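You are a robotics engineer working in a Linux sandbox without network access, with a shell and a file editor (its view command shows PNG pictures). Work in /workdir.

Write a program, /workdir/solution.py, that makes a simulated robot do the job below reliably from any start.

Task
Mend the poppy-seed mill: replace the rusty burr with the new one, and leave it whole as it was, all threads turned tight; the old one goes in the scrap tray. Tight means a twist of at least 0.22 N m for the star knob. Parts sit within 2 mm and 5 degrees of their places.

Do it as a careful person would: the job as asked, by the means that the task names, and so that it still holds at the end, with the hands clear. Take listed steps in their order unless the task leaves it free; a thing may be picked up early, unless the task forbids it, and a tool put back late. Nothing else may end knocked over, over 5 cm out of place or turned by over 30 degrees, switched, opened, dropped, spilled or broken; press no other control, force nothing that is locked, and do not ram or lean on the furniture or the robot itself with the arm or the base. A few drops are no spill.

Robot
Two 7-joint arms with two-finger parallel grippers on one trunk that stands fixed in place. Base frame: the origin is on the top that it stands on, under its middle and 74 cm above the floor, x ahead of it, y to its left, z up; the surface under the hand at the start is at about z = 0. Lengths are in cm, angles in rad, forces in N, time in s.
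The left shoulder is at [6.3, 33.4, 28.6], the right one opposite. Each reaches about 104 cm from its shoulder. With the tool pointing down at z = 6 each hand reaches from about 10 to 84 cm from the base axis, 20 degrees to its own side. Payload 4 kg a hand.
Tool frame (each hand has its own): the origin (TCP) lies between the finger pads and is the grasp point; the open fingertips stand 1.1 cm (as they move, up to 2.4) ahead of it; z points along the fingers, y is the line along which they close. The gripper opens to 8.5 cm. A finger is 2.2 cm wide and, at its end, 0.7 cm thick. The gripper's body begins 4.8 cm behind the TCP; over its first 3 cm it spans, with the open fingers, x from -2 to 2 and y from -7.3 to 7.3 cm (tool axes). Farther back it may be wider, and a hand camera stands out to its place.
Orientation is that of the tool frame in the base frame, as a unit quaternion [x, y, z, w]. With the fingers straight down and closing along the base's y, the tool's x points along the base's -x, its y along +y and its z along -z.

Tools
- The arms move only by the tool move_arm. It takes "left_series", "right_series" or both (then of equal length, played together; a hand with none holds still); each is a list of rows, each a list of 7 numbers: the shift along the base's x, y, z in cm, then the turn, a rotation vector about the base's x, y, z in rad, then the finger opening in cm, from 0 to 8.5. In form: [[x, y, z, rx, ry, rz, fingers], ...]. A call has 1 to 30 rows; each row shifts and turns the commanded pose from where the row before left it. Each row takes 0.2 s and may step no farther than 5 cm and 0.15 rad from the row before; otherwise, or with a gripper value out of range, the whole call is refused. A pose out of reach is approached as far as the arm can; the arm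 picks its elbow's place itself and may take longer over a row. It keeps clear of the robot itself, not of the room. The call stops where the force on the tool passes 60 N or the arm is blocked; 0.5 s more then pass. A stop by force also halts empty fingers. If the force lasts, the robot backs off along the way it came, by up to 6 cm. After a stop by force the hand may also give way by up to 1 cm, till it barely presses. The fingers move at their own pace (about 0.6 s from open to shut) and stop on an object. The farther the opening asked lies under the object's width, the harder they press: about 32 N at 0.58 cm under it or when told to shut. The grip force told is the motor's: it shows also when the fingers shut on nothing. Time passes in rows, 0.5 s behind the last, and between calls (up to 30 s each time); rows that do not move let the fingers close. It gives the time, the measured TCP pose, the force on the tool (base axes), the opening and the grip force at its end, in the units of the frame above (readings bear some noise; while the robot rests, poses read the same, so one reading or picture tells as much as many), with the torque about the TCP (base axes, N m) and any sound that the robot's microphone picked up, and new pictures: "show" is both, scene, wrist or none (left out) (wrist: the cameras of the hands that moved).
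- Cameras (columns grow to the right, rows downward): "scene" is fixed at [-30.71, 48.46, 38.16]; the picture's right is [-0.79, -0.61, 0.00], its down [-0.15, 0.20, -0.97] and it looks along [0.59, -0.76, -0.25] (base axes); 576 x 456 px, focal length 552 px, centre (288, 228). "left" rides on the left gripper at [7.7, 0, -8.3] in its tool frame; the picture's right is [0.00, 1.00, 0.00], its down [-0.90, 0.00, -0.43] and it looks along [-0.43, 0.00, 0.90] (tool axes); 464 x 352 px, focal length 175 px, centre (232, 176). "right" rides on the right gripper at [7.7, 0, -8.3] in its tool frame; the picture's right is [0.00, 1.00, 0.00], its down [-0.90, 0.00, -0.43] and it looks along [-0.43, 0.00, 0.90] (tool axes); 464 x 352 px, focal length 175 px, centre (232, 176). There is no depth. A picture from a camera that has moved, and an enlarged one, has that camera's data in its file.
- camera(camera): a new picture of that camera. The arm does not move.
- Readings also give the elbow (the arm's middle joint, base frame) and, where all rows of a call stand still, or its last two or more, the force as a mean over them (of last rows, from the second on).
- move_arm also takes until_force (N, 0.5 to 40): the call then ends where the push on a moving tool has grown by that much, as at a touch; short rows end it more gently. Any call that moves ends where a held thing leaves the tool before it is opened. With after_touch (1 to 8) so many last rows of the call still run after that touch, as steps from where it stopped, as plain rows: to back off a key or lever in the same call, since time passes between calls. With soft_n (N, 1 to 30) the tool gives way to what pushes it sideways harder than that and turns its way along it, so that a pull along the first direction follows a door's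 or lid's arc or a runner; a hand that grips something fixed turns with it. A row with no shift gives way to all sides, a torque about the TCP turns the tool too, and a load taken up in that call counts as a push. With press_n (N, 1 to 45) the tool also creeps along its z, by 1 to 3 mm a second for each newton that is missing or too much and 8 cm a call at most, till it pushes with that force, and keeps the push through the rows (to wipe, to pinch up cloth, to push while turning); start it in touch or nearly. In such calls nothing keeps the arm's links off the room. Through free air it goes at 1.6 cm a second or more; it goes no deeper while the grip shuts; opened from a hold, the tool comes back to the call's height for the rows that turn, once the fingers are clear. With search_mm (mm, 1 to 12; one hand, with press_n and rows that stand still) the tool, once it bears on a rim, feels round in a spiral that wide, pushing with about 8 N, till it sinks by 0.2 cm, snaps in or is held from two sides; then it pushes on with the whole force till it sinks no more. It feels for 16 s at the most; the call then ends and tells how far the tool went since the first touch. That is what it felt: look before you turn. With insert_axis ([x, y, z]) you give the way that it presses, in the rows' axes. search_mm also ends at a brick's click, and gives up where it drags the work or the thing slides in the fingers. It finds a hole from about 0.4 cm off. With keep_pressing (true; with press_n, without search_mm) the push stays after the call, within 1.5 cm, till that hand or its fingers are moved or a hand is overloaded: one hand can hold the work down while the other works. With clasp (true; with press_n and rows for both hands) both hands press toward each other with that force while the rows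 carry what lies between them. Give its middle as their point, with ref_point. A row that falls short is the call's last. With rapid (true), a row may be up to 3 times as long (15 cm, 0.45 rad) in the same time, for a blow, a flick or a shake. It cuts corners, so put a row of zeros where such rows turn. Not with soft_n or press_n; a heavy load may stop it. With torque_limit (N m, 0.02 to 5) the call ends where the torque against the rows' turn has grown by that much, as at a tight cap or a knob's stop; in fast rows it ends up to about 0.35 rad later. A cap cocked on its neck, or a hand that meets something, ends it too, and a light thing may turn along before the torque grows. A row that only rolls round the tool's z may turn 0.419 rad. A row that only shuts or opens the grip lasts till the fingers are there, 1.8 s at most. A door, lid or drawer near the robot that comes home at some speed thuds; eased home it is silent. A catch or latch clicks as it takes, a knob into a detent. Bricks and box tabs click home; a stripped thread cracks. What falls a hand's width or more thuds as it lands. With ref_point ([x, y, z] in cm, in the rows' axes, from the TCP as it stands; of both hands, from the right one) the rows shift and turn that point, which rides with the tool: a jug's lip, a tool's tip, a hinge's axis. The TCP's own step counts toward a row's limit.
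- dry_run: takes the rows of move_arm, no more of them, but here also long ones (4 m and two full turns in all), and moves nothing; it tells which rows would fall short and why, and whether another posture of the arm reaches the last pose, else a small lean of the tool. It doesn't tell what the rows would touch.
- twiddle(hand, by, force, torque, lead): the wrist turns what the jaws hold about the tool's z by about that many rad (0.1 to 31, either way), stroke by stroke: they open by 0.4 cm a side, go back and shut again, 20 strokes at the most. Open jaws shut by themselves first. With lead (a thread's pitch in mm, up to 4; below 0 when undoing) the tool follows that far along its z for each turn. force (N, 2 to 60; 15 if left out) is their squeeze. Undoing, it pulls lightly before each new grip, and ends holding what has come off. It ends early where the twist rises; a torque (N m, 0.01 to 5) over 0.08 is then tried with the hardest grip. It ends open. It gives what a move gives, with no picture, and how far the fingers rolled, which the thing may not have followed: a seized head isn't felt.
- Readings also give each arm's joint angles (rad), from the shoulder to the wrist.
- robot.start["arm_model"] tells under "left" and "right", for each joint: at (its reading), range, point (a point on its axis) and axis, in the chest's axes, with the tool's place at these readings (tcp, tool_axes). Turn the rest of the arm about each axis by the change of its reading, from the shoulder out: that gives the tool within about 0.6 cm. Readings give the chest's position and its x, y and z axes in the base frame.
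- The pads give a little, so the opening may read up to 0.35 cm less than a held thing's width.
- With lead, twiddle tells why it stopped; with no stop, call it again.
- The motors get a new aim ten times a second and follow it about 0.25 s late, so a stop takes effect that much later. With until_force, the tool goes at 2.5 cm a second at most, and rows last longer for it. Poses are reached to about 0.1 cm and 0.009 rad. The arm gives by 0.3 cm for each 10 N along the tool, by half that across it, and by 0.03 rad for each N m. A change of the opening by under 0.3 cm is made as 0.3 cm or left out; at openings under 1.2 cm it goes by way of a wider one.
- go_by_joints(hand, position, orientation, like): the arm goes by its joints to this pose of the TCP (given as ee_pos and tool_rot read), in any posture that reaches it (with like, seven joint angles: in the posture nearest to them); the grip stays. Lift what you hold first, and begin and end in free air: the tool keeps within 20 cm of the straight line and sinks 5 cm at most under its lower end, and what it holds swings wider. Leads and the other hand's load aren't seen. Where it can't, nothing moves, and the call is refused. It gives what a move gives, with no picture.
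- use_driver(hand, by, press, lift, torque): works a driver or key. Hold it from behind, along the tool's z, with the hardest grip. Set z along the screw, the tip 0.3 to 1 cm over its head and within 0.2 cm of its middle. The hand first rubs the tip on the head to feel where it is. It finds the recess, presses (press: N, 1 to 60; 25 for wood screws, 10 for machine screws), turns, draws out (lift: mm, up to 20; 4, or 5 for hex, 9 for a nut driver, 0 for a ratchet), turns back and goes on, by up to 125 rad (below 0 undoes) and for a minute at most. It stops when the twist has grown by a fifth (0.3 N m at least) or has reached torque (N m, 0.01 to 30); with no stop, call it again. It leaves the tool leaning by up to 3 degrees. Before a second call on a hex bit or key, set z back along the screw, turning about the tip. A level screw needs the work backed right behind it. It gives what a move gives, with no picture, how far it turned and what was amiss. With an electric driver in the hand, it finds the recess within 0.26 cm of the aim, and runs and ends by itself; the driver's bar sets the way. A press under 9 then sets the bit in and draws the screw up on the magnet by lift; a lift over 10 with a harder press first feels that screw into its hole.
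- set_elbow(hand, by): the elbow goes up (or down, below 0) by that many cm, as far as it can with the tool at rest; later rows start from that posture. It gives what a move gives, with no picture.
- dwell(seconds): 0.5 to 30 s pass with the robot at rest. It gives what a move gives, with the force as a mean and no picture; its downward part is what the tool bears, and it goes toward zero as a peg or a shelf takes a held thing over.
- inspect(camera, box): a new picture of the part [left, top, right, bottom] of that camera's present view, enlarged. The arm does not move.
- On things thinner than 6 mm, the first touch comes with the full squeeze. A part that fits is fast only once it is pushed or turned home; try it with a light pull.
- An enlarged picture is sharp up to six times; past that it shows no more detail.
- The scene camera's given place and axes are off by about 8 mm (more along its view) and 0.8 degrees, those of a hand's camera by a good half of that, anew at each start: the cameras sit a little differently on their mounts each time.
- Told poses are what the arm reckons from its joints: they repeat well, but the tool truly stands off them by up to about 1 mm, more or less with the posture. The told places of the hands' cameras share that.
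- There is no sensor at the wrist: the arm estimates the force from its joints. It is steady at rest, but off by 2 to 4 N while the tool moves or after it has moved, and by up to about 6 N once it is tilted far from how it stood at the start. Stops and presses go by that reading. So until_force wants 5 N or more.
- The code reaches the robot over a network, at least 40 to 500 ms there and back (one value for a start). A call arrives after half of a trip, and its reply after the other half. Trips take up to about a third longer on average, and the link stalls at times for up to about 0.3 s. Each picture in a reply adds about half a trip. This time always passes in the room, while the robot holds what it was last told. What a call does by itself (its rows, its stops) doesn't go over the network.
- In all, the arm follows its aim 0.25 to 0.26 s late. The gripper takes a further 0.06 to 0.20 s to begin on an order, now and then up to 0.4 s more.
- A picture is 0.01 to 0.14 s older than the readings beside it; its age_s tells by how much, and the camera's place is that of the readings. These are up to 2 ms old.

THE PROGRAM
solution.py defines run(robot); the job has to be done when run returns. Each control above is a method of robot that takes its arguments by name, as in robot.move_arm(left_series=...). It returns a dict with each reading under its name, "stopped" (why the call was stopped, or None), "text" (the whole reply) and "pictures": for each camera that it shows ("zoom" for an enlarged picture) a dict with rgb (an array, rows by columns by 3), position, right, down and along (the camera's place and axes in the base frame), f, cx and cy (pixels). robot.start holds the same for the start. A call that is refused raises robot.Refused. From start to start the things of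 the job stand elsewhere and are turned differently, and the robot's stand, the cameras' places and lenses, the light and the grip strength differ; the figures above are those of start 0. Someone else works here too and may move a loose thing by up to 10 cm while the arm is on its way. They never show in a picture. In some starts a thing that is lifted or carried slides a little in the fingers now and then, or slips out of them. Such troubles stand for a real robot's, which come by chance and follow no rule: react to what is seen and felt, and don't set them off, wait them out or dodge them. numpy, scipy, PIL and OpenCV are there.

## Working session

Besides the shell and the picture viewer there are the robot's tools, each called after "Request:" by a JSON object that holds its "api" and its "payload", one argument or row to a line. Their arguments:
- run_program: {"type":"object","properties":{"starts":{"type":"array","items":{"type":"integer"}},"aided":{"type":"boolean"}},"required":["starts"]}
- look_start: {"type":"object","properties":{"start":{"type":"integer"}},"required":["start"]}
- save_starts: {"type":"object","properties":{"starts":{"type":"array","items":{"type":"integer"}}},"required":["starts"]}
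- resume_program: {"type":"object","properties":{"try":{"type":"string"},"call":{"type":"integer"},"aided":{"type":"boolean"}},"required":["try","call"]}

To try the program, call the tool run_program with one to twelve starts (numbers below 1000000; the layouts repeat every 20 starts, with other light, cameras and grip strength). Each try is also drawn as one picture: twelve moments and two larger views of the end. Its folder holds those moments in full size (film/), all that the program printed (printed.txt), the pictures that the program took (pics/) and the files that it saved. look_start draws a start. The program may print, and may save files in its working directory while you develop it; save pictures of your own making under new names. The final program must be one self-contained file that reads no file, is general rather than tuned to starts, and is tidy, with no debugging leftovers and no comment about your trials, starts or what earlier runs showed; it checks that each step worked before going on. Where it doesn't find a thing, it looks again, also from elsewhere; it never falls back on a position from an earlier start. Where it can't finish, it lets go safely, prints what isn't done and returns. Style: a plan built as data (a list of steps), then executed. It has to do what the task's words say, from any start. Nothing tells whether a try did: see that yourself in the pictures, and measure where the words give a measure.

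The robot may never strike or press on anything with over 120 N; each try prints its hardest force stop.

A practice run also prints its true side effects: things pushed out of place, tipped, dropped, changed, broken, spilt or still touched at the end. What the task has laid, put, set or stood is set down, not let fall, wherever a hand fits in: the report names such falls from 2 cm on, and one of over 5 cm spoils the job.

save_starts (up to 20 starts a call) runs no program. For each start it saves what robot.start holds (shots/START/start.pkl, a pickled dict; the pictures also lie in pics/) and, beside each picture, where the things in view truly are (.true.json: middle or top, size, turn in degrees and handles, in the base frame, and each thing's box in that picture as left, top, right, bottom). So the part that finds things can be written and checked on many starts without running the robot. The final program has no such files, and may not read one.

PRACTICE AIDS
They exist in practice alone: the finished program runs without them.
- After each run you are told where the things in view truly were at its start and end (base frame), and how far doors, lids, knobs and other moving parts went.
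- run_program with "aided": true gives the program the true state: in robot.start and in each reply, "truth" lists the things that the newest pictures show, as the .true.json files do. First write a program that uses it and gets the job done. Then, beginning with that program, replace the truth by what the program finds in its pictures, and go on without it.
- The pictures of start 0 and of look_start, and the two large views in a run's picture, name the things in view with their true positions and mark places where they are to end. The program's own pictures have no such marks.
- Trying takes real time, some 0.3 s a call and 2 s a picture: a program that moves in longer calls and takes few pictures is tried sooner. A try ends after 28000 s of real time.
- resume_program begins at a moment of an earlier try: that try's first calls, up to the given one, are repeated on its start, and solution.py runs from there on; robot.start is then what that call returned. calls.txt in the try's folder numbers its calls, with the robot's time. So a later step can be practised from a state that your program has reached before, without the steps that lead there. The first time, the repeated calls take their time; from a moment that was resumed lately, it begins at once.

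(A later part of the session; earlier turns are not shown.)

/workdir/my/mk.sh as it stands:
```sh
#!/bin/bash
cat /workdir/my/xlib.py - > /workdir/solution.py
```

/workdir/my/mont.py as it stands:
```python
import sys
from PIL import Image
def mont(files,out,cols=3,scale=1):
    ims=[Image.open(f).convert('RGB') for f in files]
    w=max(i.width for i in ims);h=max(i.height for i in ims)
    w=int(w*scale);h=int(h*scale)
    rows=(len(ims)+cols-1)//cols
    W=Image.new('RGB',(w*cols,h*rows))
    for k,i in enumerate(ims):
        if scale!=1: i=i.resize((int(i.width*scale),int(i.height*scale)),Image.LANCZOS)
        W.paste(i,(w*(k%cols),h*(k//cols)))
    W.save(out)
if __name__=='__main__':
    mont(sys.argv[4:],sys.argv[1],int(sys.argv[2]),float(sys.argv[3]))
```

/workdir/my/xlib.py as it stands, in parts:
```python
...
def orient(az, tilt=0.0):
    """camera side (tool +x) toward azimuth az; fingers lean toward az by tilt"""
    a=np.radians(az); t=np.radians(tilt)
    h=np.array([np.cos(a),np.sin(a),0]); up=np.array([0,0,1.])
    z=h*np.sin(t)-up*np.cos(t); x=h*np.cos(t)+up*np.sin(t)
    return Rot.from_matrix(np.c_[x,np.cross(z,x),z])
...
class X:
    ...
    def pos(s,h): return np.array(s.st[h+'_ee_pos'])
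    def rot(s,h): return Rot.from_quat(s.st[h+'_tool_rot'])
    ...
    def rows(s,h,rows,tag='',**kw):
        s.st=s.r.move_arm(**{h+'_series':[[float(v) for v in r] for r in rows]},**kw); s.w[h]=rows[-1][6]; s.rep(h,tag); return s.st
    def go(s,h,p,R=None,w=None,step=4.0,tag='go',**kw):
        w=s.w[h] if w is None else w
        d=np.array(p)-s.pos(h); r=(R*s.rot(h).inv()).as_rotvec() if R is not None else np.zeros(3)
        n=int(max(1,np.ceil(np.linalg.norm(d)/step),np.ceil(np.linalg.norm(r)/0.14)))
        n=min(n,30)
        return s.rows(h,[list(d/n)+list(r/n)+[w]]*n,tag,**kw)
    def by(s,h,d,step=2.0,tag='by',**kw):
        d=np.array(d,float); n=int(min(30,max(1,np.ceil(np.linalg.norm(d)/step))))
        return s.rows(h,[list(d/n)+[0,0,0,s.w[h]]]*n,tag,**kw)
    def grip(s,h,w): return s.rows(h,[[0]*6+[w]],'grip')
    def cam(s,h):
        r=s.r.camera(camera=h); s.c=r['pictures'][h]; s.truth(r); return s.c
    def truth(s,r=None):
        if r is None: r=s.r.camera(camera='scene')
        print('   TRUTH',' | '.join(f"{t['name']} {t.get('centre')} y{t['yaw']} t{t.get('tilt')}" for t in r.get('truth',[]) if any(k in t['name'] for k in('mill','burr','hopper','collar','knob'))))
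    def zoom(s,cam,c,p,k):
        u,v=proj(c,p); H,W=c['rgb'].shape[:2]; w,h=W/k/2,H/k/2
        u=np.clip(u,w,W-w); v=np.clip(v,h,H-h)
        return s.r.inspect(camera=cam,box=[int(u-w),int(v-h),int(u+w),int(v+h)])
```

Request:
{"api": "resume_program", "payload": {
  "try": "006_start0",
  "call": 13,
  "aided": true
}}

```text
start 0: the program ran to its end; ended at 291 s after 48 calls; force stops 0; side effects: none; picture: runs/007_start0/film.png
truly, at the start (base frame, cm): poppy-seed mill base middle [32.5, -15.8, 8.9], turned -94.0 degrees; new burr middle [17.4, -24.9, 1.4], turned -127.0 degrees; hopper with crank middle [33.9, -18.0, 13.0], turned -59.0 degrees; brass collar middle [32.5, -15.8, 16.4], turned -94.0 degrees; star knob middle [32.5, -15.8, 18.2], turned -94.0 degrees; rusty burr middle [32.5, -15.8, 8.6], turned -94.0 degrees; scrap top [23.7, 5.1, 0.4], turned -65.0 degrees; leaflet middle [58.1, -31.1, 13.3], turned -84.0 degrees
truly, at the end (base frame, cm): poppy-seed mill base middle [32.5, -15.8, 8.9], turned -94.0 degrees; new burr middle [17.4, -24.9, 1.4], turned -127.0 degrees; hopper with crank middle [39.3, 13.8, 4.8], turned -59.0 degrees; brass collar middle [44.1, 5.9, 0.6], turned -95.0 degrees; star knob middle [37.9, 0.0, 1.3], turned -36.0 degrees; rusty burr middle [32.5, -15.8, 8.6], turned -94.0 degrees; scrap top [23.7, 5.1, 0.4], turned -65.0 degrees; scrap tray middle [23.7, 5.1, 1.1], turned -65.0 degrees; leaflet middle [58.1, -31.1, 13.3], turned -84.0 degrees
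py-seed mill base [32.5, -15.8, 8.9] y-94.0 t0 | new burr [17.4, -24.9, 1.4] y-127.0 t0 | hopper with crank [33.9, -18.0, 13.0] y-59.0 t1 | brass collar [44.1, 5.9, 0.6] y-95.0 t0 | star knob [37.9, 0.0, 1.3] y-36.0 t0 | rusty burr [32.5, -15.8, 8.6] y-94.0 t0
by t 272.9 None [32.48, -15.73, 19.65] F [-0.6, 1.0, -4.7] T [-0.12, -0.07, 0.07] w 1.87 32.1 q [1.04, 0.67, -0.05, 1.26, 0.04, 1.21, -0.07]
   TRUTH poppy-seed mill base [32.5, -15.8, 8.9] y-94.0 t0 | new burr [17.4, -24.9, 1.4] y-127.0 t0 | hopper with crank [33.8, -18.0, 17.0] y-59.0 t1 | brass collar [44.1, 5.9, 0.6] y-95.0 t0 | star knob [37.9, 0.0, 1.3] y-36.0 t0 | rusty burr [32.5, -15.8, 8.6] y-94.0 t0
by t 277.0 None [32.51, -15.73, 27.6] F [0.6, 1.0, -5.3] T [-0.14, 0.17, 0.0] w 1.87 31.4 q [1.04, 0.62, -0.06, 1.09, 0.04, 1.43, -0.06]
   TRUTH poppy-seed mill base [32.5, -15.8, 8.9] y-94.0 t0 | new burr [17.4, -24.9, 1.4] y-127.0 t0 | hopper with crank [33.9, -18.0, 24.9] y-59.0 t1 | brass collar [44.1, 5.9, 0.6] y-95.0 t0 | star knob [37.9, 0.0, 1.3] y-36.0 t0 | rusty burr [32.5, -15.8, 8.6] y-94.0 t0
go t 280.8 None [38.05, 15.92, 30.12] F [-0.9, 1.0, -4.6] T [-0.11, -0.06, 0.12] w 1.87 32.1 q [0.51, 0.14, 0.03, 1.72, -0.01, 1.27, 0.55]
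go t 282.8 None [37.93, 16.0, 8.94] F [-0.2, 1.4, -4.8] T [-0.26, 0.0, 0.18] w 1.87 31.6 q [0.52, 0.46, 0.05, 2.1, -0.04, 0.58, 0.58]
by t 285.5 stopped in row 10 (left hand): the force on the tool changed by as much as was asked; the commanded pose now lies on the row's line, as far along as the tool got [38.02, 15.98, 7.46] F [-0.6, -0.1, -3.3] T [0.03, 0.02, 0.05] w 1.87 31.6 q [0.52, 0.5, 0.04, 2.11, -0.04, 0.53, 0.59]
     stopped in row 10 (left hand) : the force on the tool changed by as much as was asked; the commanded pose now lies on the row's line, as far along as the tool got
grip t 287.5 None [37.94, 16.08, 7.46] F [-0.7, 0.9, -1.4] T [-0.14, -0.07, 0.11] w 4.48 0.1 q [0.52, 0.5, 0.04, 2.11, -0.04, 0.53, 0.59]
by t 288.9 None [37.92, 16.08, 15.49] F [0.4, 1.9, -1.7] T [-0.26, 0.07, 0.01] w 4.48 0.0 q [0.52, 0.33, 0.05, 2.02, -0.02, 0.79, 0.57]
go t 290.3 None [37.99, 16.02, 30.05] F [-0.7, 0.7, -0.7] T [-0.1, -0.07, 0.03] w 4.48 0.1 q [0.52, 0.14, 0.04, 1.72, -0.0, 1.27, 0.55]
   TRUTH poppy-seed mill base [32.5, -15.8, 8.9] y-94.0 t0 | new burr [17.4, -24.9, 1.4] y-127.0 t0 | hopper with crank [39.3, 13.8, 4.8] y-59.0 t0 | brass collar [44.1, 5.9, 0.6] y-95.0 t0 | star knob [37.9, 0.0, 1.3] y-36.0 t0 | rusty burr [32.5, -15.8, 8.6] y-94.0 t0
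```

```bash
cd /workdir; tail -1 runs/007_start0/calls.txt; grep -v TRUTH runs/007_start0/printed.txt | grep -v "^   " | cut -c1-110 | head -26; python3 my/mont.py my/a.png 4 0.9 $(ls runs/007_start0/pics/*.png | grep -v scene| tail -13)
```

```text
61 290.4 s camera
go t 233.9 None [32.45, -15.82, 25.96] F [0.3, 1.1, -1.8] T [-0.09, -0.02, 0.16] w 3.4 32.3 q [1.29, 0.64, 0.4
go t 236.1 None [32.5, -15.79, 25.99] F [-0.9, 1.7, -1.3] T [-0.26, -0.11, 0.08] w 3.4 31.9 q [1.16, 0.63, 0.1
go t 237.7 None [38.05, 0.03, 26.08] F [0.1, 0.3, -1.1] T [-0.04, 0.07, 0.03] w 3.4 31.9 q [0.95, 0.4, 0.22, 1
go t 239.6 None [37.94, -0.09, 3.92] F [-0.1, 1.5, -1.9] T [-0.25, -0.01, 0.16] w 3.4 32.2 q [0.92, 0.72, 0.17
by t 241.4 stopped in row 6 (left hand): the force on the tool changed by as much as was asked; the commanded 
grip t 242.4 None [37.95, 0.03, 3.09] F [0.9, 1.4, -0.1] T [-0.22, 0.27, 0.17] w 5.56 0.0 q [0.91, 0.73, 0.17,
by t 243.8 None [37.95, -0.05, 11.13] F [-0.2, 0.3, 0.0] T [-0.11, -0.05, 0.1] w 5.56 0.1 q [0.93, 0.58, 0.2, 
go t 245.2 None [37.98, 0.0, 26.03] F [-0.1, 2.0, -2.1] T [-0.26, 0.03, 0.03] w 5.56 0.1 q [0.95, 0.39, 0.22, 
go t 247.0 None [32.5, -15.78, 25.91] F [1.0, 1.3, -1.3] T [-0.18, 0.22, 0.11] w 5.56 0.1 q [1.16, 0.63, 0.17,
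go t 248.2 None [32.48, -15.8, 18.19] F [0.5, 0.5, -0.8] T [-0.15, 0.13, 0.15] w 4.55 0.1 q [1.17, 0.68, 0.18,
go t 249.0 None [32.49, -15.81, 18.18] F [0.0, 1.6, -0.4] T [-0.24, 0.0, 0.08] w 4.55 0.1 q [1.18, 0.68, 0.19,
grip t 250.2 None [32.48, -15.81, 18.17] F [-0.1, 1.7, 0.1] T [-0.28, 0.02, 0.08] w 2.59 32.1 q [1.18, 0.68, 0
by t 253.0 None [32.5, -15.83, 22.23] F [0.5, 2.6, -1.9] T [-0.45, 0.12, 0.11] w 2.59 32.0 q [1.18, 0.65, 0.19
go t 254.3 None [32.49, -15.77, 25.9] F [0.0, 0.7, -1.8] T [-0.09, 0.07, 0.1] w 2.59 30.9 q [1.16, 0.63, 0.19,
go t 256.6 None [43.97, 6.06, 26.04] F [-0.8, 0.3, 0.7] T [-0.15, -0.11, 0.1] w 2.59 31.9 q [0.77, 0.41, 0.22,
go t 258.4 None [44.07, 5.94, 3.51] F [1.3, 2.6, -1.1] T [-0.33, 0.22, 0.09] w 2.59 31.6 q [0.73, 0.73, 0.17, 
by t 260.7 stopped in row 8 (left hand): the force on the tool changed by as much as was asked; the commanded 
grip t 261.7 None [44.01, 5.95, 2.4] F [-0.2, 1.4, -1.2] T [-0.15, -0.07, 0.08] w 4.48 0.1 q [0.72, 0.75, 0.16
by t 263.1 None [44.05, 5.94, 10.42] F [0.6, 1.6, -2.0] T [-0.23, 0.16, 0.07] w 4.48 0.1 q [0.75, 0.61, 0.2, 1
go t 264.6 None [43.96, 5.92, 26.03] F [0.7, 0.4, -2.1] T [-0.03, 0.19, 0.06] w 4.48 0.1 q [0.76, 0.41, 0.22, 
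go t 266.8 None [32.57, -15.75, 25.93] F [-0.6, 2.4, -0.3] T [-0.36, -0.03, 0.06] w 4.48 0.0 q [1.05, 0.63, -0
go t 268.1 None [32.5, -15.83, 15.63] F [-0.5, 1.8, -0.7] T [-0.2, -0.07, 0.21] w 4.0 0.0 q [1.04, 0.71, -0.05
go t 269.0 None [32.52, -15.8, 15.66] F [-0.5, 1.4, -1.3] T [-0.12, 0.06, -0.01] w 4.0 0.1 q [1.05, 0.71, -0.0
grip t 270.2 None [32.52, -15.79, 15.65] F [-0.6, 0.9, -1.4] T [-0.08, 0.06, -0.02] w 1.87 31.3 q [1.05, 0.71,
by t 272.9 None [32.48, -15.73, 19.65] F [-0.6, 1.0, -4.7] T [-0.12, -0.07, 0.07] w 1.87 32.1 q [1.04, 0.67, -
by t 277.0 None [32.51, -15.73, 27.6] F [0.6, 1.0, -5.3] T [-0.14, 0.17, 0.0] w 1.87 31.4 q [1.04, 0.62, -0.06
```

View /workdir/my/a.png

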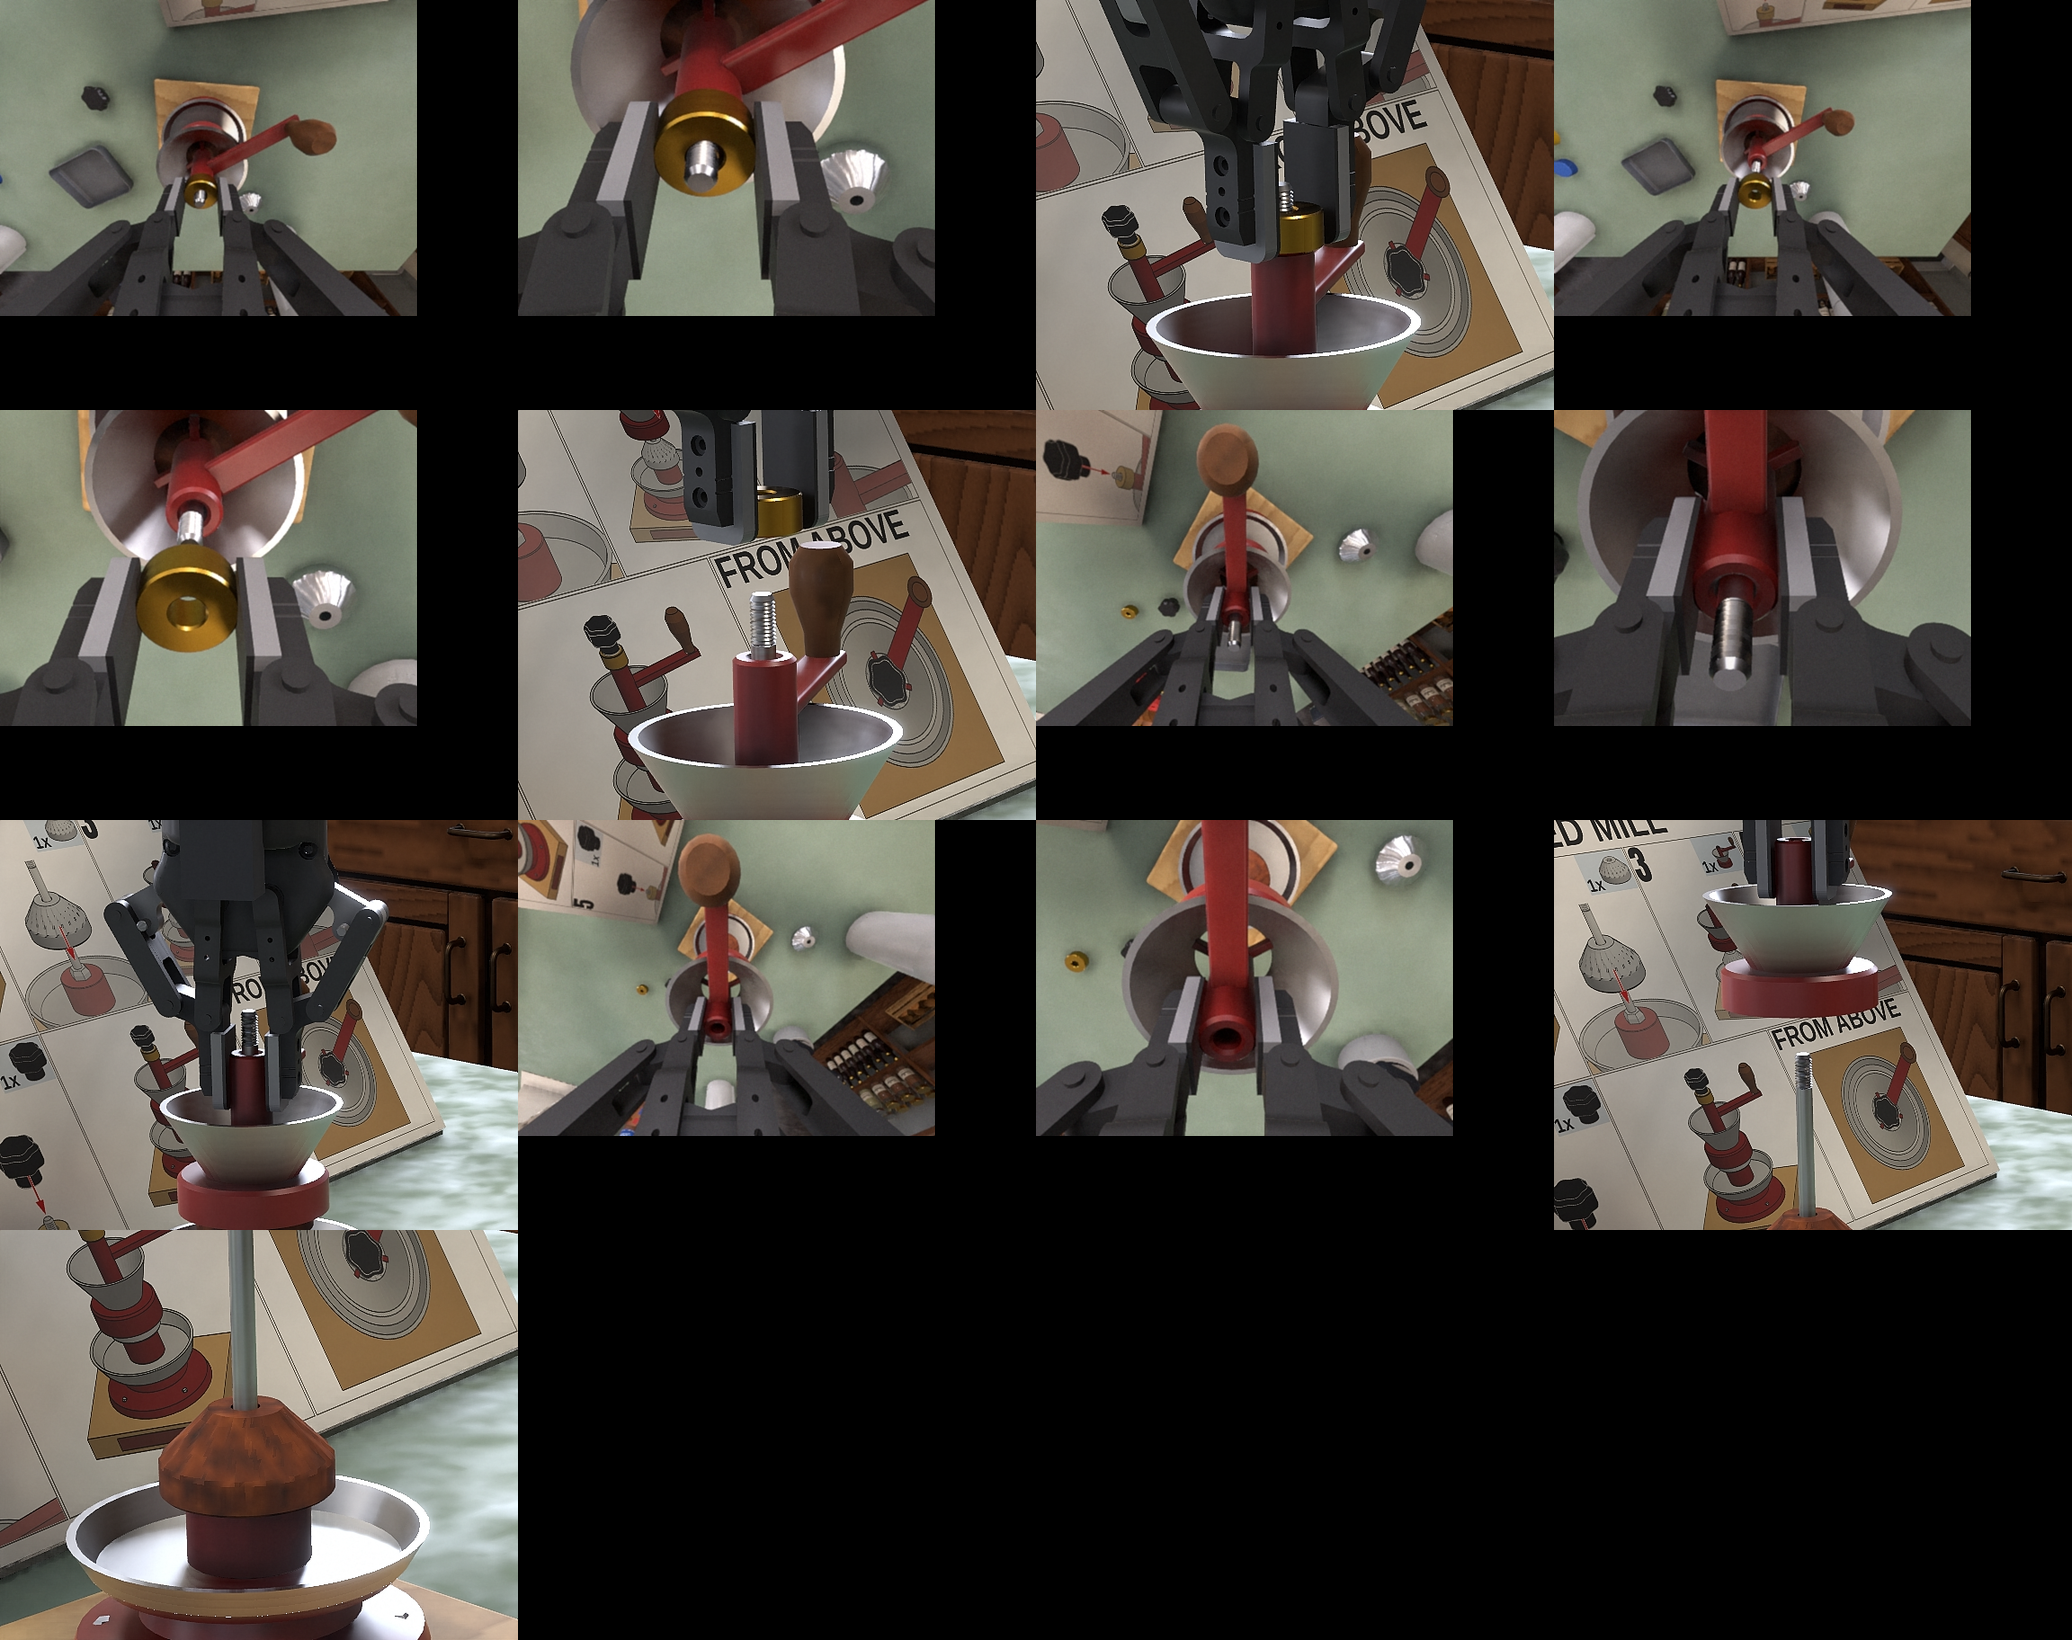

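```bash
cd /workdir; my/mk.sh <<'E'
def run(robot):
    x=X(robot); h='left'; M=np.array([32.5,-15.8,0])
    sc=robot.camera(camera='scene')['pictures']['scene']
    R=orient(-60,41); B=R.apply([-1.16,0,1.98])
    x.go(h,M+[0,0,21]-B,R); x.go(h,M+[0,0,21]-B,R,w=7.5)
    c=x.cam(h); x.zoom(h,c,M+[0,0,17.8],4)
    x.go(h,M+[0,0,7.2]-B,R,step=1.5); x.go(h,M+[0,0,7.2]-B,R); x.grip(h,0)
    c=x.cam(h); x.zoom('scene',sc,M+[0,0,12],3)
    x.by(h,[0,0,2],step=0.3,until_force=10);x.truth(); x.by(h,[0,0,10],step=0.6)
    c=x.cam(h); x.zoom(h,c,M+[0,0,20],6); x.zoom('scene',sc,M+[0,0,19],4); x.zoom('scene',sc,M+[0,0,8],6)
    x.by(h,[-2.5,-2,0]); c=x.cam(h); x.zoom(h,c,M+[0,0,7],4)
    T=np.array([23.7,5.1,0]); R=orient(-100,41); B=R.apply([-1.16,0,1.98])
    x.go(h,T+[0,0,21]-B,R);x.go(h,T+[0,0,3]-B,R); x.by(h,[0,0,-3],step=0.2,until_force=6); x.zoom('scene',sc,T+[0,0,2],4); x.grip(h,6.5); x.by(h,[0,0,8]); x.truth()
    x.go(h,T+[0,0,25]-B,R)
    N=np.array([17.4,-24.9,0]); R=orient(-80,41); B=R.apply([-1.16,0,1.98])
    x.go(h,N+[0,0,25]-B,R,w=7.5);x.go(h,N+[0,0,3]-B,R);x.go(h,N+[0,0,0.12]-B,R,step=0.5);x.go(h,N+[0,0,0.12]-B,R); c=x.cam(h); x.grip(h,0);c=x.cam(h)
    x.go(h,N+[0,0,21]-B,R);c=x.cam(h); x.zoom(h,c,N+[0,0,21],4)
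    R=orient(-60,41); B=R.apply([-1.16,0,1.98])
    x.go(h,M+[0,0,21]-B,R);x.go(h,M+[0,0,18.5]-B,R);x.go(h,M+[0,0,18.5]-B,R);c=x.cam(h); x.zoom(h,c,M+[0,0,20],6)
E
```

```text
(no output)
```

Request:
{"api": "resume_program", "payload": {
  "try": "007_start0",
  "call": 61,
  "aided": true
}}

```text
start 0: the program ran to its end; ended at 341 s after 43 calls; force stops 0; side effects: pm burr is still touched; picture: runs/008_start0/film.png
truly, at the start (base frame, cm): poppy-seed mill base middle [32.5, -15.8, 8.9], turned -94.0 degrees; new burr middle [17.4, -24.9, 1.4], turned -127.0 degrees; hopper with crank middle [33.9, -18.0, 13.0], turned -59.0 degrees; brass collar middle [32.5, -15.8, 16.4], turned -94.0 degrees; star knob middle [32.5, -15.8, 18.2], turned -94.0 degrees; rusty burr middle [32.5, -15.8, 8.6], turned -94.0 degrees; scrap top [23.7, 5.1, 0.4], turned -65.0 degrees; leaflet middle [58.1, -31.1, 13.3], turned -84.0 degrees
truly, at the end (base frame, cm): poppy-seed mill base middle [32.5, -15.8, 8.9], turned -94.0 degrees; new burr middle [32.4, -15.8, 19.4], turned -106.0 degrees; brass collar middle [44.1, 5.9, 0.6], turned -95.0 degrees; star knob middle [37.9, 0.0, 1.3], turned -36.0 degrees; rusty burr middle [25.4, 4.6, 1.8], turned -137.0 degrees; scrap top [23.7, 5.1, 0.4], turned -65.0 degrees; scrap tray middle [23.7, 5.1, 1.1], turned -65.0 degrees; leaflet middle [58.1, -31.1, 13.3], turned -84.0 degrees
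, -24.9, 1.4] y-127.0 t0 | hopper with crank [39.3, 13.8, 4.8] y-59.0 t0 | brass collar [44.1, 5.9, 0.6] y-95.0 t0 | star knob [37.9, 0.0, 1.3] y-36.0 t0 | rusty burr [25.4, 4.6, 1.8] y-137.0 t0
go t 324.3 None [23.75, 5.55, 27.2] F [-0.4, 0.6, -2.4] T [-0.16, -0.05, 0.18] w 6.52 0.0 q [-0.52, 1.21, -2.22, 2.28, -2.12, -1.08, 2.9]
go t 326.6 None [17.38, -24.46, 27.24] F [-1.6, 1.6, -1.6] T [-0.32, -0.24, 0.28] w 7.52 0.0 q [0.51, 0.78, -1.45, 1.86, -1.66, -0.86, 2.0]
go t 329.2 None [17.34, -24.4, 5.44] F [-1.8, 1.5, -1.8] T [-0.33, -0.4, 0.35] w 7.52 0.1 q [0.67, 1.19, -1.13, 2.06, -0.87, -0.93, 1.43]
go t 331.4 None [17.34, -24.54, 2.37] F [-1.2, 1.2, -1.6] T [-0.29, -0.22, 0.37] w 7.52 0.0 q [0.68, 1.27, -1.09, 2.05, -0.78, -0.96, 1.4]
go t 332.2 None [17.34, -24.53, 2.38] F [-1.3, 1.1, -1.6] T [-0.29, -0.23, 0.37] w 7.52 0.0 q [0.68, 1.27, -1.09, 2.05, -0.78, -0.96, 1.4]
   TRUTH poppy-seed mill base [32.5, -15.8, 8.9] y-94.0 t0 | new burr [17.4, -24.9, 1.4] y-127.0 t0 | hopper with crank [39.3, 13.8, 4.8] y-59.0 t0 | star knob [37.9, 0.0, 1.3] y-36.0 t0 | rusty burr [25.4, 4.6, 1.8] y-137.0 t0
grip t 333.8 None [17.32, -24.49, 2.36] F [-0.7, 0.7, -0.3] T [-0.1, -0.15, 0.2] w 5.6 31.7 q [0.68, 1.27, -1.09, 2.05, -0.78, -0.96, 1.4]
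   TRUTH poppy-seed mill base [32.5, -15.8, 8.9] y-94.0 t0 | new burr [17.4, -24.9, 1.4] y-127.0 t0 | hopper with crank [39.3, 13.8, 4.8] y-59.0 t0 | star knob [37.9, 0.0, 1.3] y-36.0 t0 | rusty burr [25.4, 4.6, 1.8] y-137.0 t0
go t 335.9 None [17.35, -24.45, 23.2] F [-0.2, 1.9, -5.0] T [-0.29, -0.09, 0.07] w 5.6 31.5 q [0.54, 0.81, -1.35, 1.92, -1.54, -0.79, 1.88]
   TRUTH poppy-seed mill base [32.5, -15.8, 8.9] y-94.0 t0 | new burr [17.4, -24.9, 22.2] y-127.0 t1 | hopper with crank [39.3, 13.8, 4.8] y-59.0 t0 | star knob [37.9, 0.0, 1.3] y-36.0 t0 | rusty burr [25.4, 4.6, 1.8] y-137.0 t0
go t 338.6 None [32.18, -15.46, 23.27] F [0.0, 1.8, -4.3] T [-0.3, -0.14, 0.03] w 5.6 30.6 q [0.22, 0.72, -1.35, 2.03, -1.52, -0.78, 1.74]
go t 340.2 None [32.46, -15.41, 20.76] F [-1.2, 1.5, -3.9] T [-0.24, -0.12, 0.22] w 5.6 31.7 q [0.25, 0.76, -1.31, 2.06, -1.4, -0.79, 1.64]
go t 341.1 None [32.23, -15.47, 20.76] F [-0.2, 1.7, -5.2] T [-0.3, -0.17, 0.15] w 5.6 31.2 q [0.25, 0.76, -1.31, 2.06, -1.4, -0.79, 1.64]
   TRUTH poppy-seed mill base [32.5, -15.8, 8.9] y-94.0 t0 | new burr [32.4, -15.8, 19.4] y-106.0 t1 | hopper with crank [39.3, 13.8, 4.8] y-59.0 t0 | star knob [37.9, 0.0, 1.3] y-36.0 t0 | rusty burr [25.4, 4.6, 1.8] y-137.0 t0
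```

```bash
cd /workdir; tail -1 runs/008_start0/calls.txt; sed -e 's/TRUTH.*rusty/TRUTH rusty/' runs/008_start0/printed.txt | grep -v "^     " | cut -c1-170 | head -22; python3 my/mont.py my/a.png 4 0.9 $(ls runs/008_start0/pics/*.png | grep -v scene| tail -17 | sed -e '1d')
```

```text
104 341.3 s inspect
go t 293.1 None [32.2, -15.46, 23.25] F [0.0, 1.3, -0.3] T [-0.21, -0.07, 0.17] w 4.48 0.1 q [1.11, 0.3, 0.03, 2.04, 0.08, 0.09, -0.11]
go t 294.4 None [32.36, -15.42, 23.24] F [-0.6, 1.6, 0.1] T [-0.22, -0.09, 0.12] w 7.56 0.0 q [1.14, 0.3, 0.06, 2.06, 0.08, 0.06, -0.12]
   TRUTH rusty burr [32.5, -15.8, 8.6] y-94.0 t0
go t 297.6 None [32.28, -15.34, 9.41] F [1.1, 0.5, -0.2] T [-0.15, 0.09, 0.05] w 7.56 0.0 q [1.14, 0.63, 0.07, 2.19, 0.03, -0.39, -0.07]
go t 298.4 None [32.28, -15.54, 9.57] F [-0.2, 0.6, 0.2] T [-0.02, 0.03, 0.12] w 7.56 0.1 q [1.14, 0.63, 0.07, 2.19, 0.02, -0.39, -0.07]
grip t 300.1 None [32.33, -15.51, 9.49] F [2.0, -1.0, -1.2] T [-0.2, -0.11, 0.06] w 5.56 31.8 q [1.13, 0.63, 0.07, 2.18, 0.03, -0.38, -0.08]
   TRUTH rusty burr [32.5, -15.8, 8.6] y-95.0 t0
by t 302.5 None [32.31, -15.48, 11.45] F [-0.3, 1.2, -6.2] T [-0.29, -0.17, 0.13] w 5.56 31.7 q [1.13, 0.57, 0.06, 2.17, 0.03, -0.31, -0.07]
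   TRUTH rusty burr [32.4, -15.8, 10.6] y-95.0 t0
by t 306.7 None [32.29, -15.43, 21.57] F [0.2, 1.4, -3.4] T [-0.16, -0.06, 0.05] w 5.56 31.5 q [1.13, 0.33, 0.06, 2.07, 0.03, 0.03, -0.06]
   TRUTH rusty burr [32.4, -15.7, 20.7] y-95.0 t0
by t 308.4 None [29.76, -17.43, 21.52] F [0.3, 2.6, -4.8] T [-0.32, -0.12, 0.03] w 5.56 31.7 q [1.35, 0.35, 0.22, 2.05, 0.0, 0.04, -0.12]
   TRUTH rusty burr [29.9, -17.7, 20.7] y-95.0 t0
go t 312.4 None [23.71, 5.41, 23.27] F [0.6, 1.8, -6.1] T [-0.37, 0.08, 0.08] w 5.56 32.0 q [-0.79, 0.74, -1.75, 2.36, 0.44, 0.45, 0.56]
go t 314.8 None [24.02, 5.39, 10.13] F [-0.7, 1.1, -5.4] T [-0.1, -0.1, 0.26] w 5.56 31.1 q [-0.35, 0.82, -1.0, 2.53, 0.36, -0.1, 0.98]
by t 319.2 None [24.15, 5.33, 7.16] F [-0.9, 0.8, -5.2] T [-0.1, -0.1, 0.36] w 5.56 31.6 q [-0.47, 1.45, -1.5, 2.53, -1.31, -0.76, 2.7]
grip t 320.5 None [24.17, 5.28, 7.12] F [-0.3, 0.8, -1.5] T [-0.11, -0.09, 0.09] w 6.52 0.1 q [-0.46, 1.45, -1.5, 2.53, -1.31, -0.76, 2.7]
by t 321.9 None [24.06, 5.39, 15.17] F [-1.1, 0.4, -3.1] T [-0.25, -0.19, 0.24] w 6.52 0.0 q [-0.55, 1.18, -1.69, 2.48, -1.74, -0.63, 2.88]
   TRUTH rusty burr [25.4, 4.6, 1.8] y-137.0 t0
go t 324.3 None [23.75, 5.55, 27.2] F [-0.4, 0.6, -2.4] T [-0.16, -0.05, 0.18] w 6.52 0.0 q [-0.52, 1.21, -2.22, 2.28, -2.12, -1.08, 2.9]
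go t 326.6 None [17.38, -24.46, 27.24] F [-1.6, 1.6, -1.6] T [-0.32, -0.24, 0.28] w 7.52 0.0 q [0.51, 0.78, -1.45, 1.86, -1.66, -0.86, 2.0]
go t 329.2 None [17.34, -24.4, 5.44] F [-1.8, 1.5, -1.8] T [-0.33, -0.4, 0.35] w 7.52 0.1 q [0.67, 1.19, -1.13, 2.06, -0.87, -0.93, 1.43]
```

View /workdir/my/a.png

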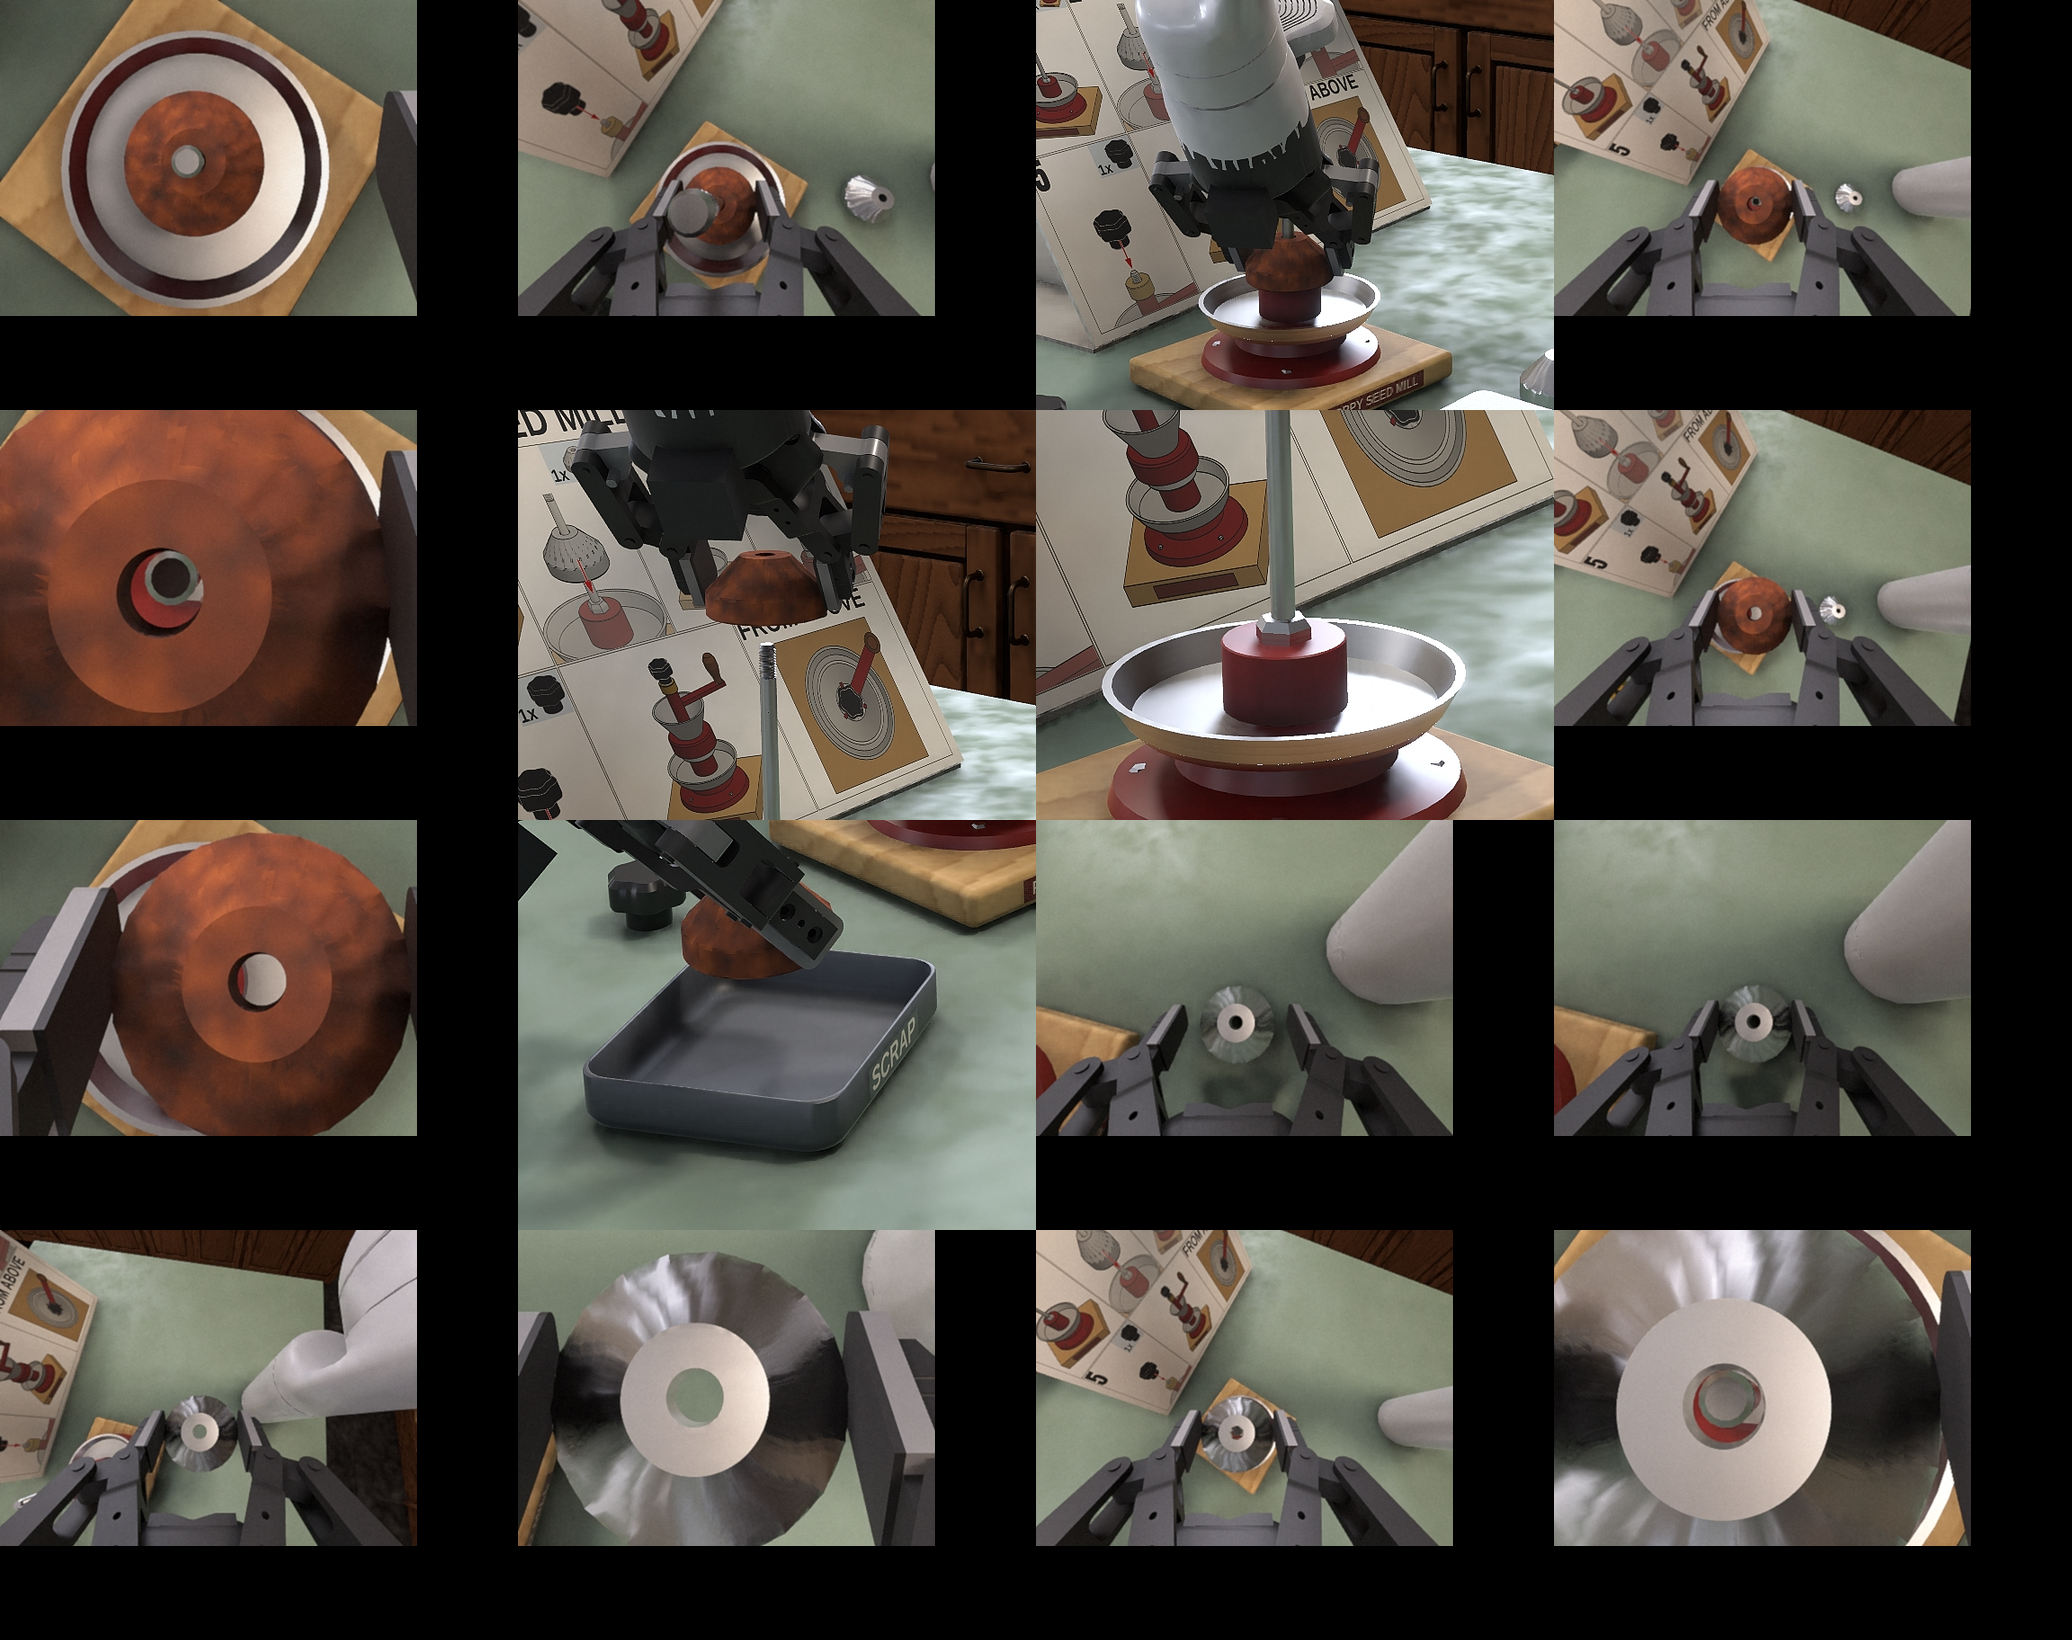

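```bash
cd /workdir; cat >> my/xlib.py <<'E'
    def tr(s,name):
        r=s.r.camera(camera='scene')
        for t in r.get('truth',[]):
            if name in t['name']: print('   TR',t['name'],t.get('centre'),t['yaw'],t.get('tilt'))
E
my/mk.sh <<'E'
def run(robot):
    x=X(robot); h='left'; M=np.array([32.5,-15.8,0])
    sc=robot.camera(camera='scene')['pictures']['scene']
    x.by(h,[0.05,0,0])
    x.by(h,[0,0,-3],step=0.2,until_force=6); x.tr('new burr')
    x.by(h,[0,0,-6],step=0.3,until_force=6); x.tr('new burr')
    x.by(h,[0,0,-3],step=0.1,until_force=6); x.tr('new burr')
    x.zoom('scene',sc,M+[0,0,8],6)
    R=x.rot(h); ref=(M+[0,0,8]-x.pos(h)).tolist()
    for i in range(8):
        ref=(M+[0,0,8]-x.pos(h)).tolist()
        x.rows(h,[[0,0,0,0,0,0.02,0]]*4,'turn',ref_point=ref,press_n=5,insert_axis=[0,0,-1]); x.tr('new burr'); x.tr('mill')
    x.zoom('scene',sc,M+[0,0,8],6)
E
```

```text
(no output)
```

Request:
{"api": "resume_program", "payload": {
  "try": "008_start0",
  "call": 104,
  "aided": true
}}

```text
start 0: the program ran to its end; ended at 360 s after 34 calls; force stops 0; side effects: pm base is still touched; picture: runs/009_start0/film.png
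truly, at the start (base frame, cm): poppy-seed mill base middle [32.5, -15.8, 8.9], turned -94.0 degrees; new burr middle [17.4, -24.9, 1.4], turned -127.0 degrees; hopper with crank middle [33.9, -18.0, 13.0], turned -59.0 degrees; brass collar middle [32.5, -15.8, 16.4], turned -94.0 degrees; star knob middle [32.5, -15.8, 18.2], turned -94.0 degrees; rusty burr middle [32.5, -15.8, 8.6], turned -94.0 degrees; scrap top [23.7, 5.1, 0.4], turned -65.0 degrees; leaflet middle [58.1, -31.1, 13.3], turned -84.0 degrees
truly, at the end (base frame, cm): poppy-seed mill base middle [32.5, -15.8, 8.9], turned -94.0 degrees; new burr middle [17.1, -24.8, 1.4], turned -131.0 degrees; hopper with crank middle [39.3, 13.8, 4.8], turned -59.0 degrees; brass collar middle [44.1, 5.9, 0.6], turned -95.0 degrees; star knob middle [37.9, 0.0, 1.3], turned -36.0 degrees; rusty burr middle [23.9, 5.0, 1.8], turned -139.0 degrees; scrap top [23.7, 5.1, 0.4], turned -65.0 degrees; scrap tray middle [23.7, 5.1, 1.1], turned -65.0 degrees; leaflet middle [58.1, -31.1, 13.3], turned -84.0 degrees; yellow airlock cap middle [30.5, 26.0, 0.7], turned -90.0 degrees; red airlock cap middle [37.5, 26.0, 0.7], turned -90.0 degrees; blue airlock cap middle [23.5, 26.0, 0.7], turned -90.0 degrees
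anded pose now lies on the row's line, as far along as the tool got
   TR new burr [17.1, -24.8, 1.4] -131.0 0
by t 345.7 stopped in row 4 (left hand): the force on the tool changed by as much as was asked; the commanded pose now lies on the row's line, as far along as the tool got [30.88, -16.14, 9.71] F [-1.1, 1.1, -0.8] T [-0.23, -0.18, 0.18] w 0.0 26.0 q [0.39, 1.03, -1.14, 2.17, -0.93, -0.94, 1.3]
     stopped in row 4 (left hand) : the force on the tool changed by as much as was asked; the commanded pose now lies on the row's line, as far along as the tool got
   TR new burr [17.1, -24.8, 1.4] -131.0 0
turn t 347.5 None [30.84, -16.21, 9.71] F [-0.2, 3.6, 6.0] T [-0.27, -0.04, 0.06] w 0.0 21.8 q [0.44, 1.03, -1.13, 2.17, -0.95, -1.02, 1.21]
   TR new burr [17.1, -24.8, 1.4] -131.0 0
   TR poppy-seed mill base [32.5, -15.8, 8.9] -94.0 0
turn t 349.2 None [30.89, -16.4, 9.7] F [-1.4, 5.5, 3.6] T [-0.48, -0.26, 0.06] w 0.0 26.1 q [0.5, 1.03, -1.12, 2.15, -1.0, -1.08, 1.15]
   TR new burr [17.1, -24.8, 1.4] -131.0 0
   TR poppy-seed mill base [32.5, -15.8, 8.9] -94.0 0
turn t 351.0 None [30.92, -16.5, 9.69] F [-1.5, 3.8, 5.4] T [-0.29, 0.03, 0.02] w 0.0 21.5 q [0.55, 1.03, -1.12, 2.13, -1.04, -1.13, 1.09]
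   TR new burr [17.1, -24.8, 1.4] -131.0 0
   TR poppy-seed mill base [32.5, -15.8, 8.9] -94.0 0
turn t 352.8 None [31.0, -16.62, 9.7] F [-2.1, 4.5, 6.9] T [-0.27, 0.01, 0.04] w 0.0 21.7 q [0.6, 1.03, -1.1, 2.1, -1.09, -1.19, 1.03]
   TR new burr [17.1, -24.8, 1.4] -131.0 0
   TR poppy-seed mill base [32.5, -15.8, 8.9] -94.0 0
turn t 354.6 None [31.07, -16.77, 9.71] F [-2.3, 3.2, 3.5] T [-0.46, -0.22, 0.04] w 0.0 22.0 q [0.65, 1.03, -1.09, 2.07, -1.14, -1.24, 0.98]
   TR new burr [17.1, -24.8, 1.4] -131.0 0
   TR poppy-seed mill base [32.5, -15.8, 8.9] -94.0 0
turn t 356.4 None [31.14, -16.86, 9.71] F [-1.4, 2.3, 4.3] T [-0.41, -0.06, -0.06] w 0.0 22.0 q [0.69, 1.03, -1.08, 2.03, -1.2, -1.28, 0.94]
   TR new burr [17.1, -24.8, 1.4] -131.0 0
   TR poppy-seed mill base [32.5, -15.8, 8.9] -94.0 0
turn t 358.1 None [31.2, -17.0, 9.72] F [-1.7, 1.9, 4.5] T [-0.41, -0.2, 0.0] w 0.0 22.0 q [0.73, 1.03, -1.07, 1.98, -1.25, -1.33, 0.9]
   TR new burr [17.1, -24.8, 1.4] -131.0 0
   TR poppy-seed mill base [32.5, -15.8, 8.9] -94.0 0
turn t 359.9 None [31.29, -17.11, 9.7] F [-2.1, 3.7, 7.4] T [-0.37, 0.02, 0.01] w 0.0 21.7 q [0.77, 1.04, -1.06, 1.94, -1.3, -1.36, 0.86]
   TR new burr [17.1, -24.8, 1.4] -131.0 0
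   TR poppy-seed mill base [32.5, -15.8, 8.9] -94.0 0
```

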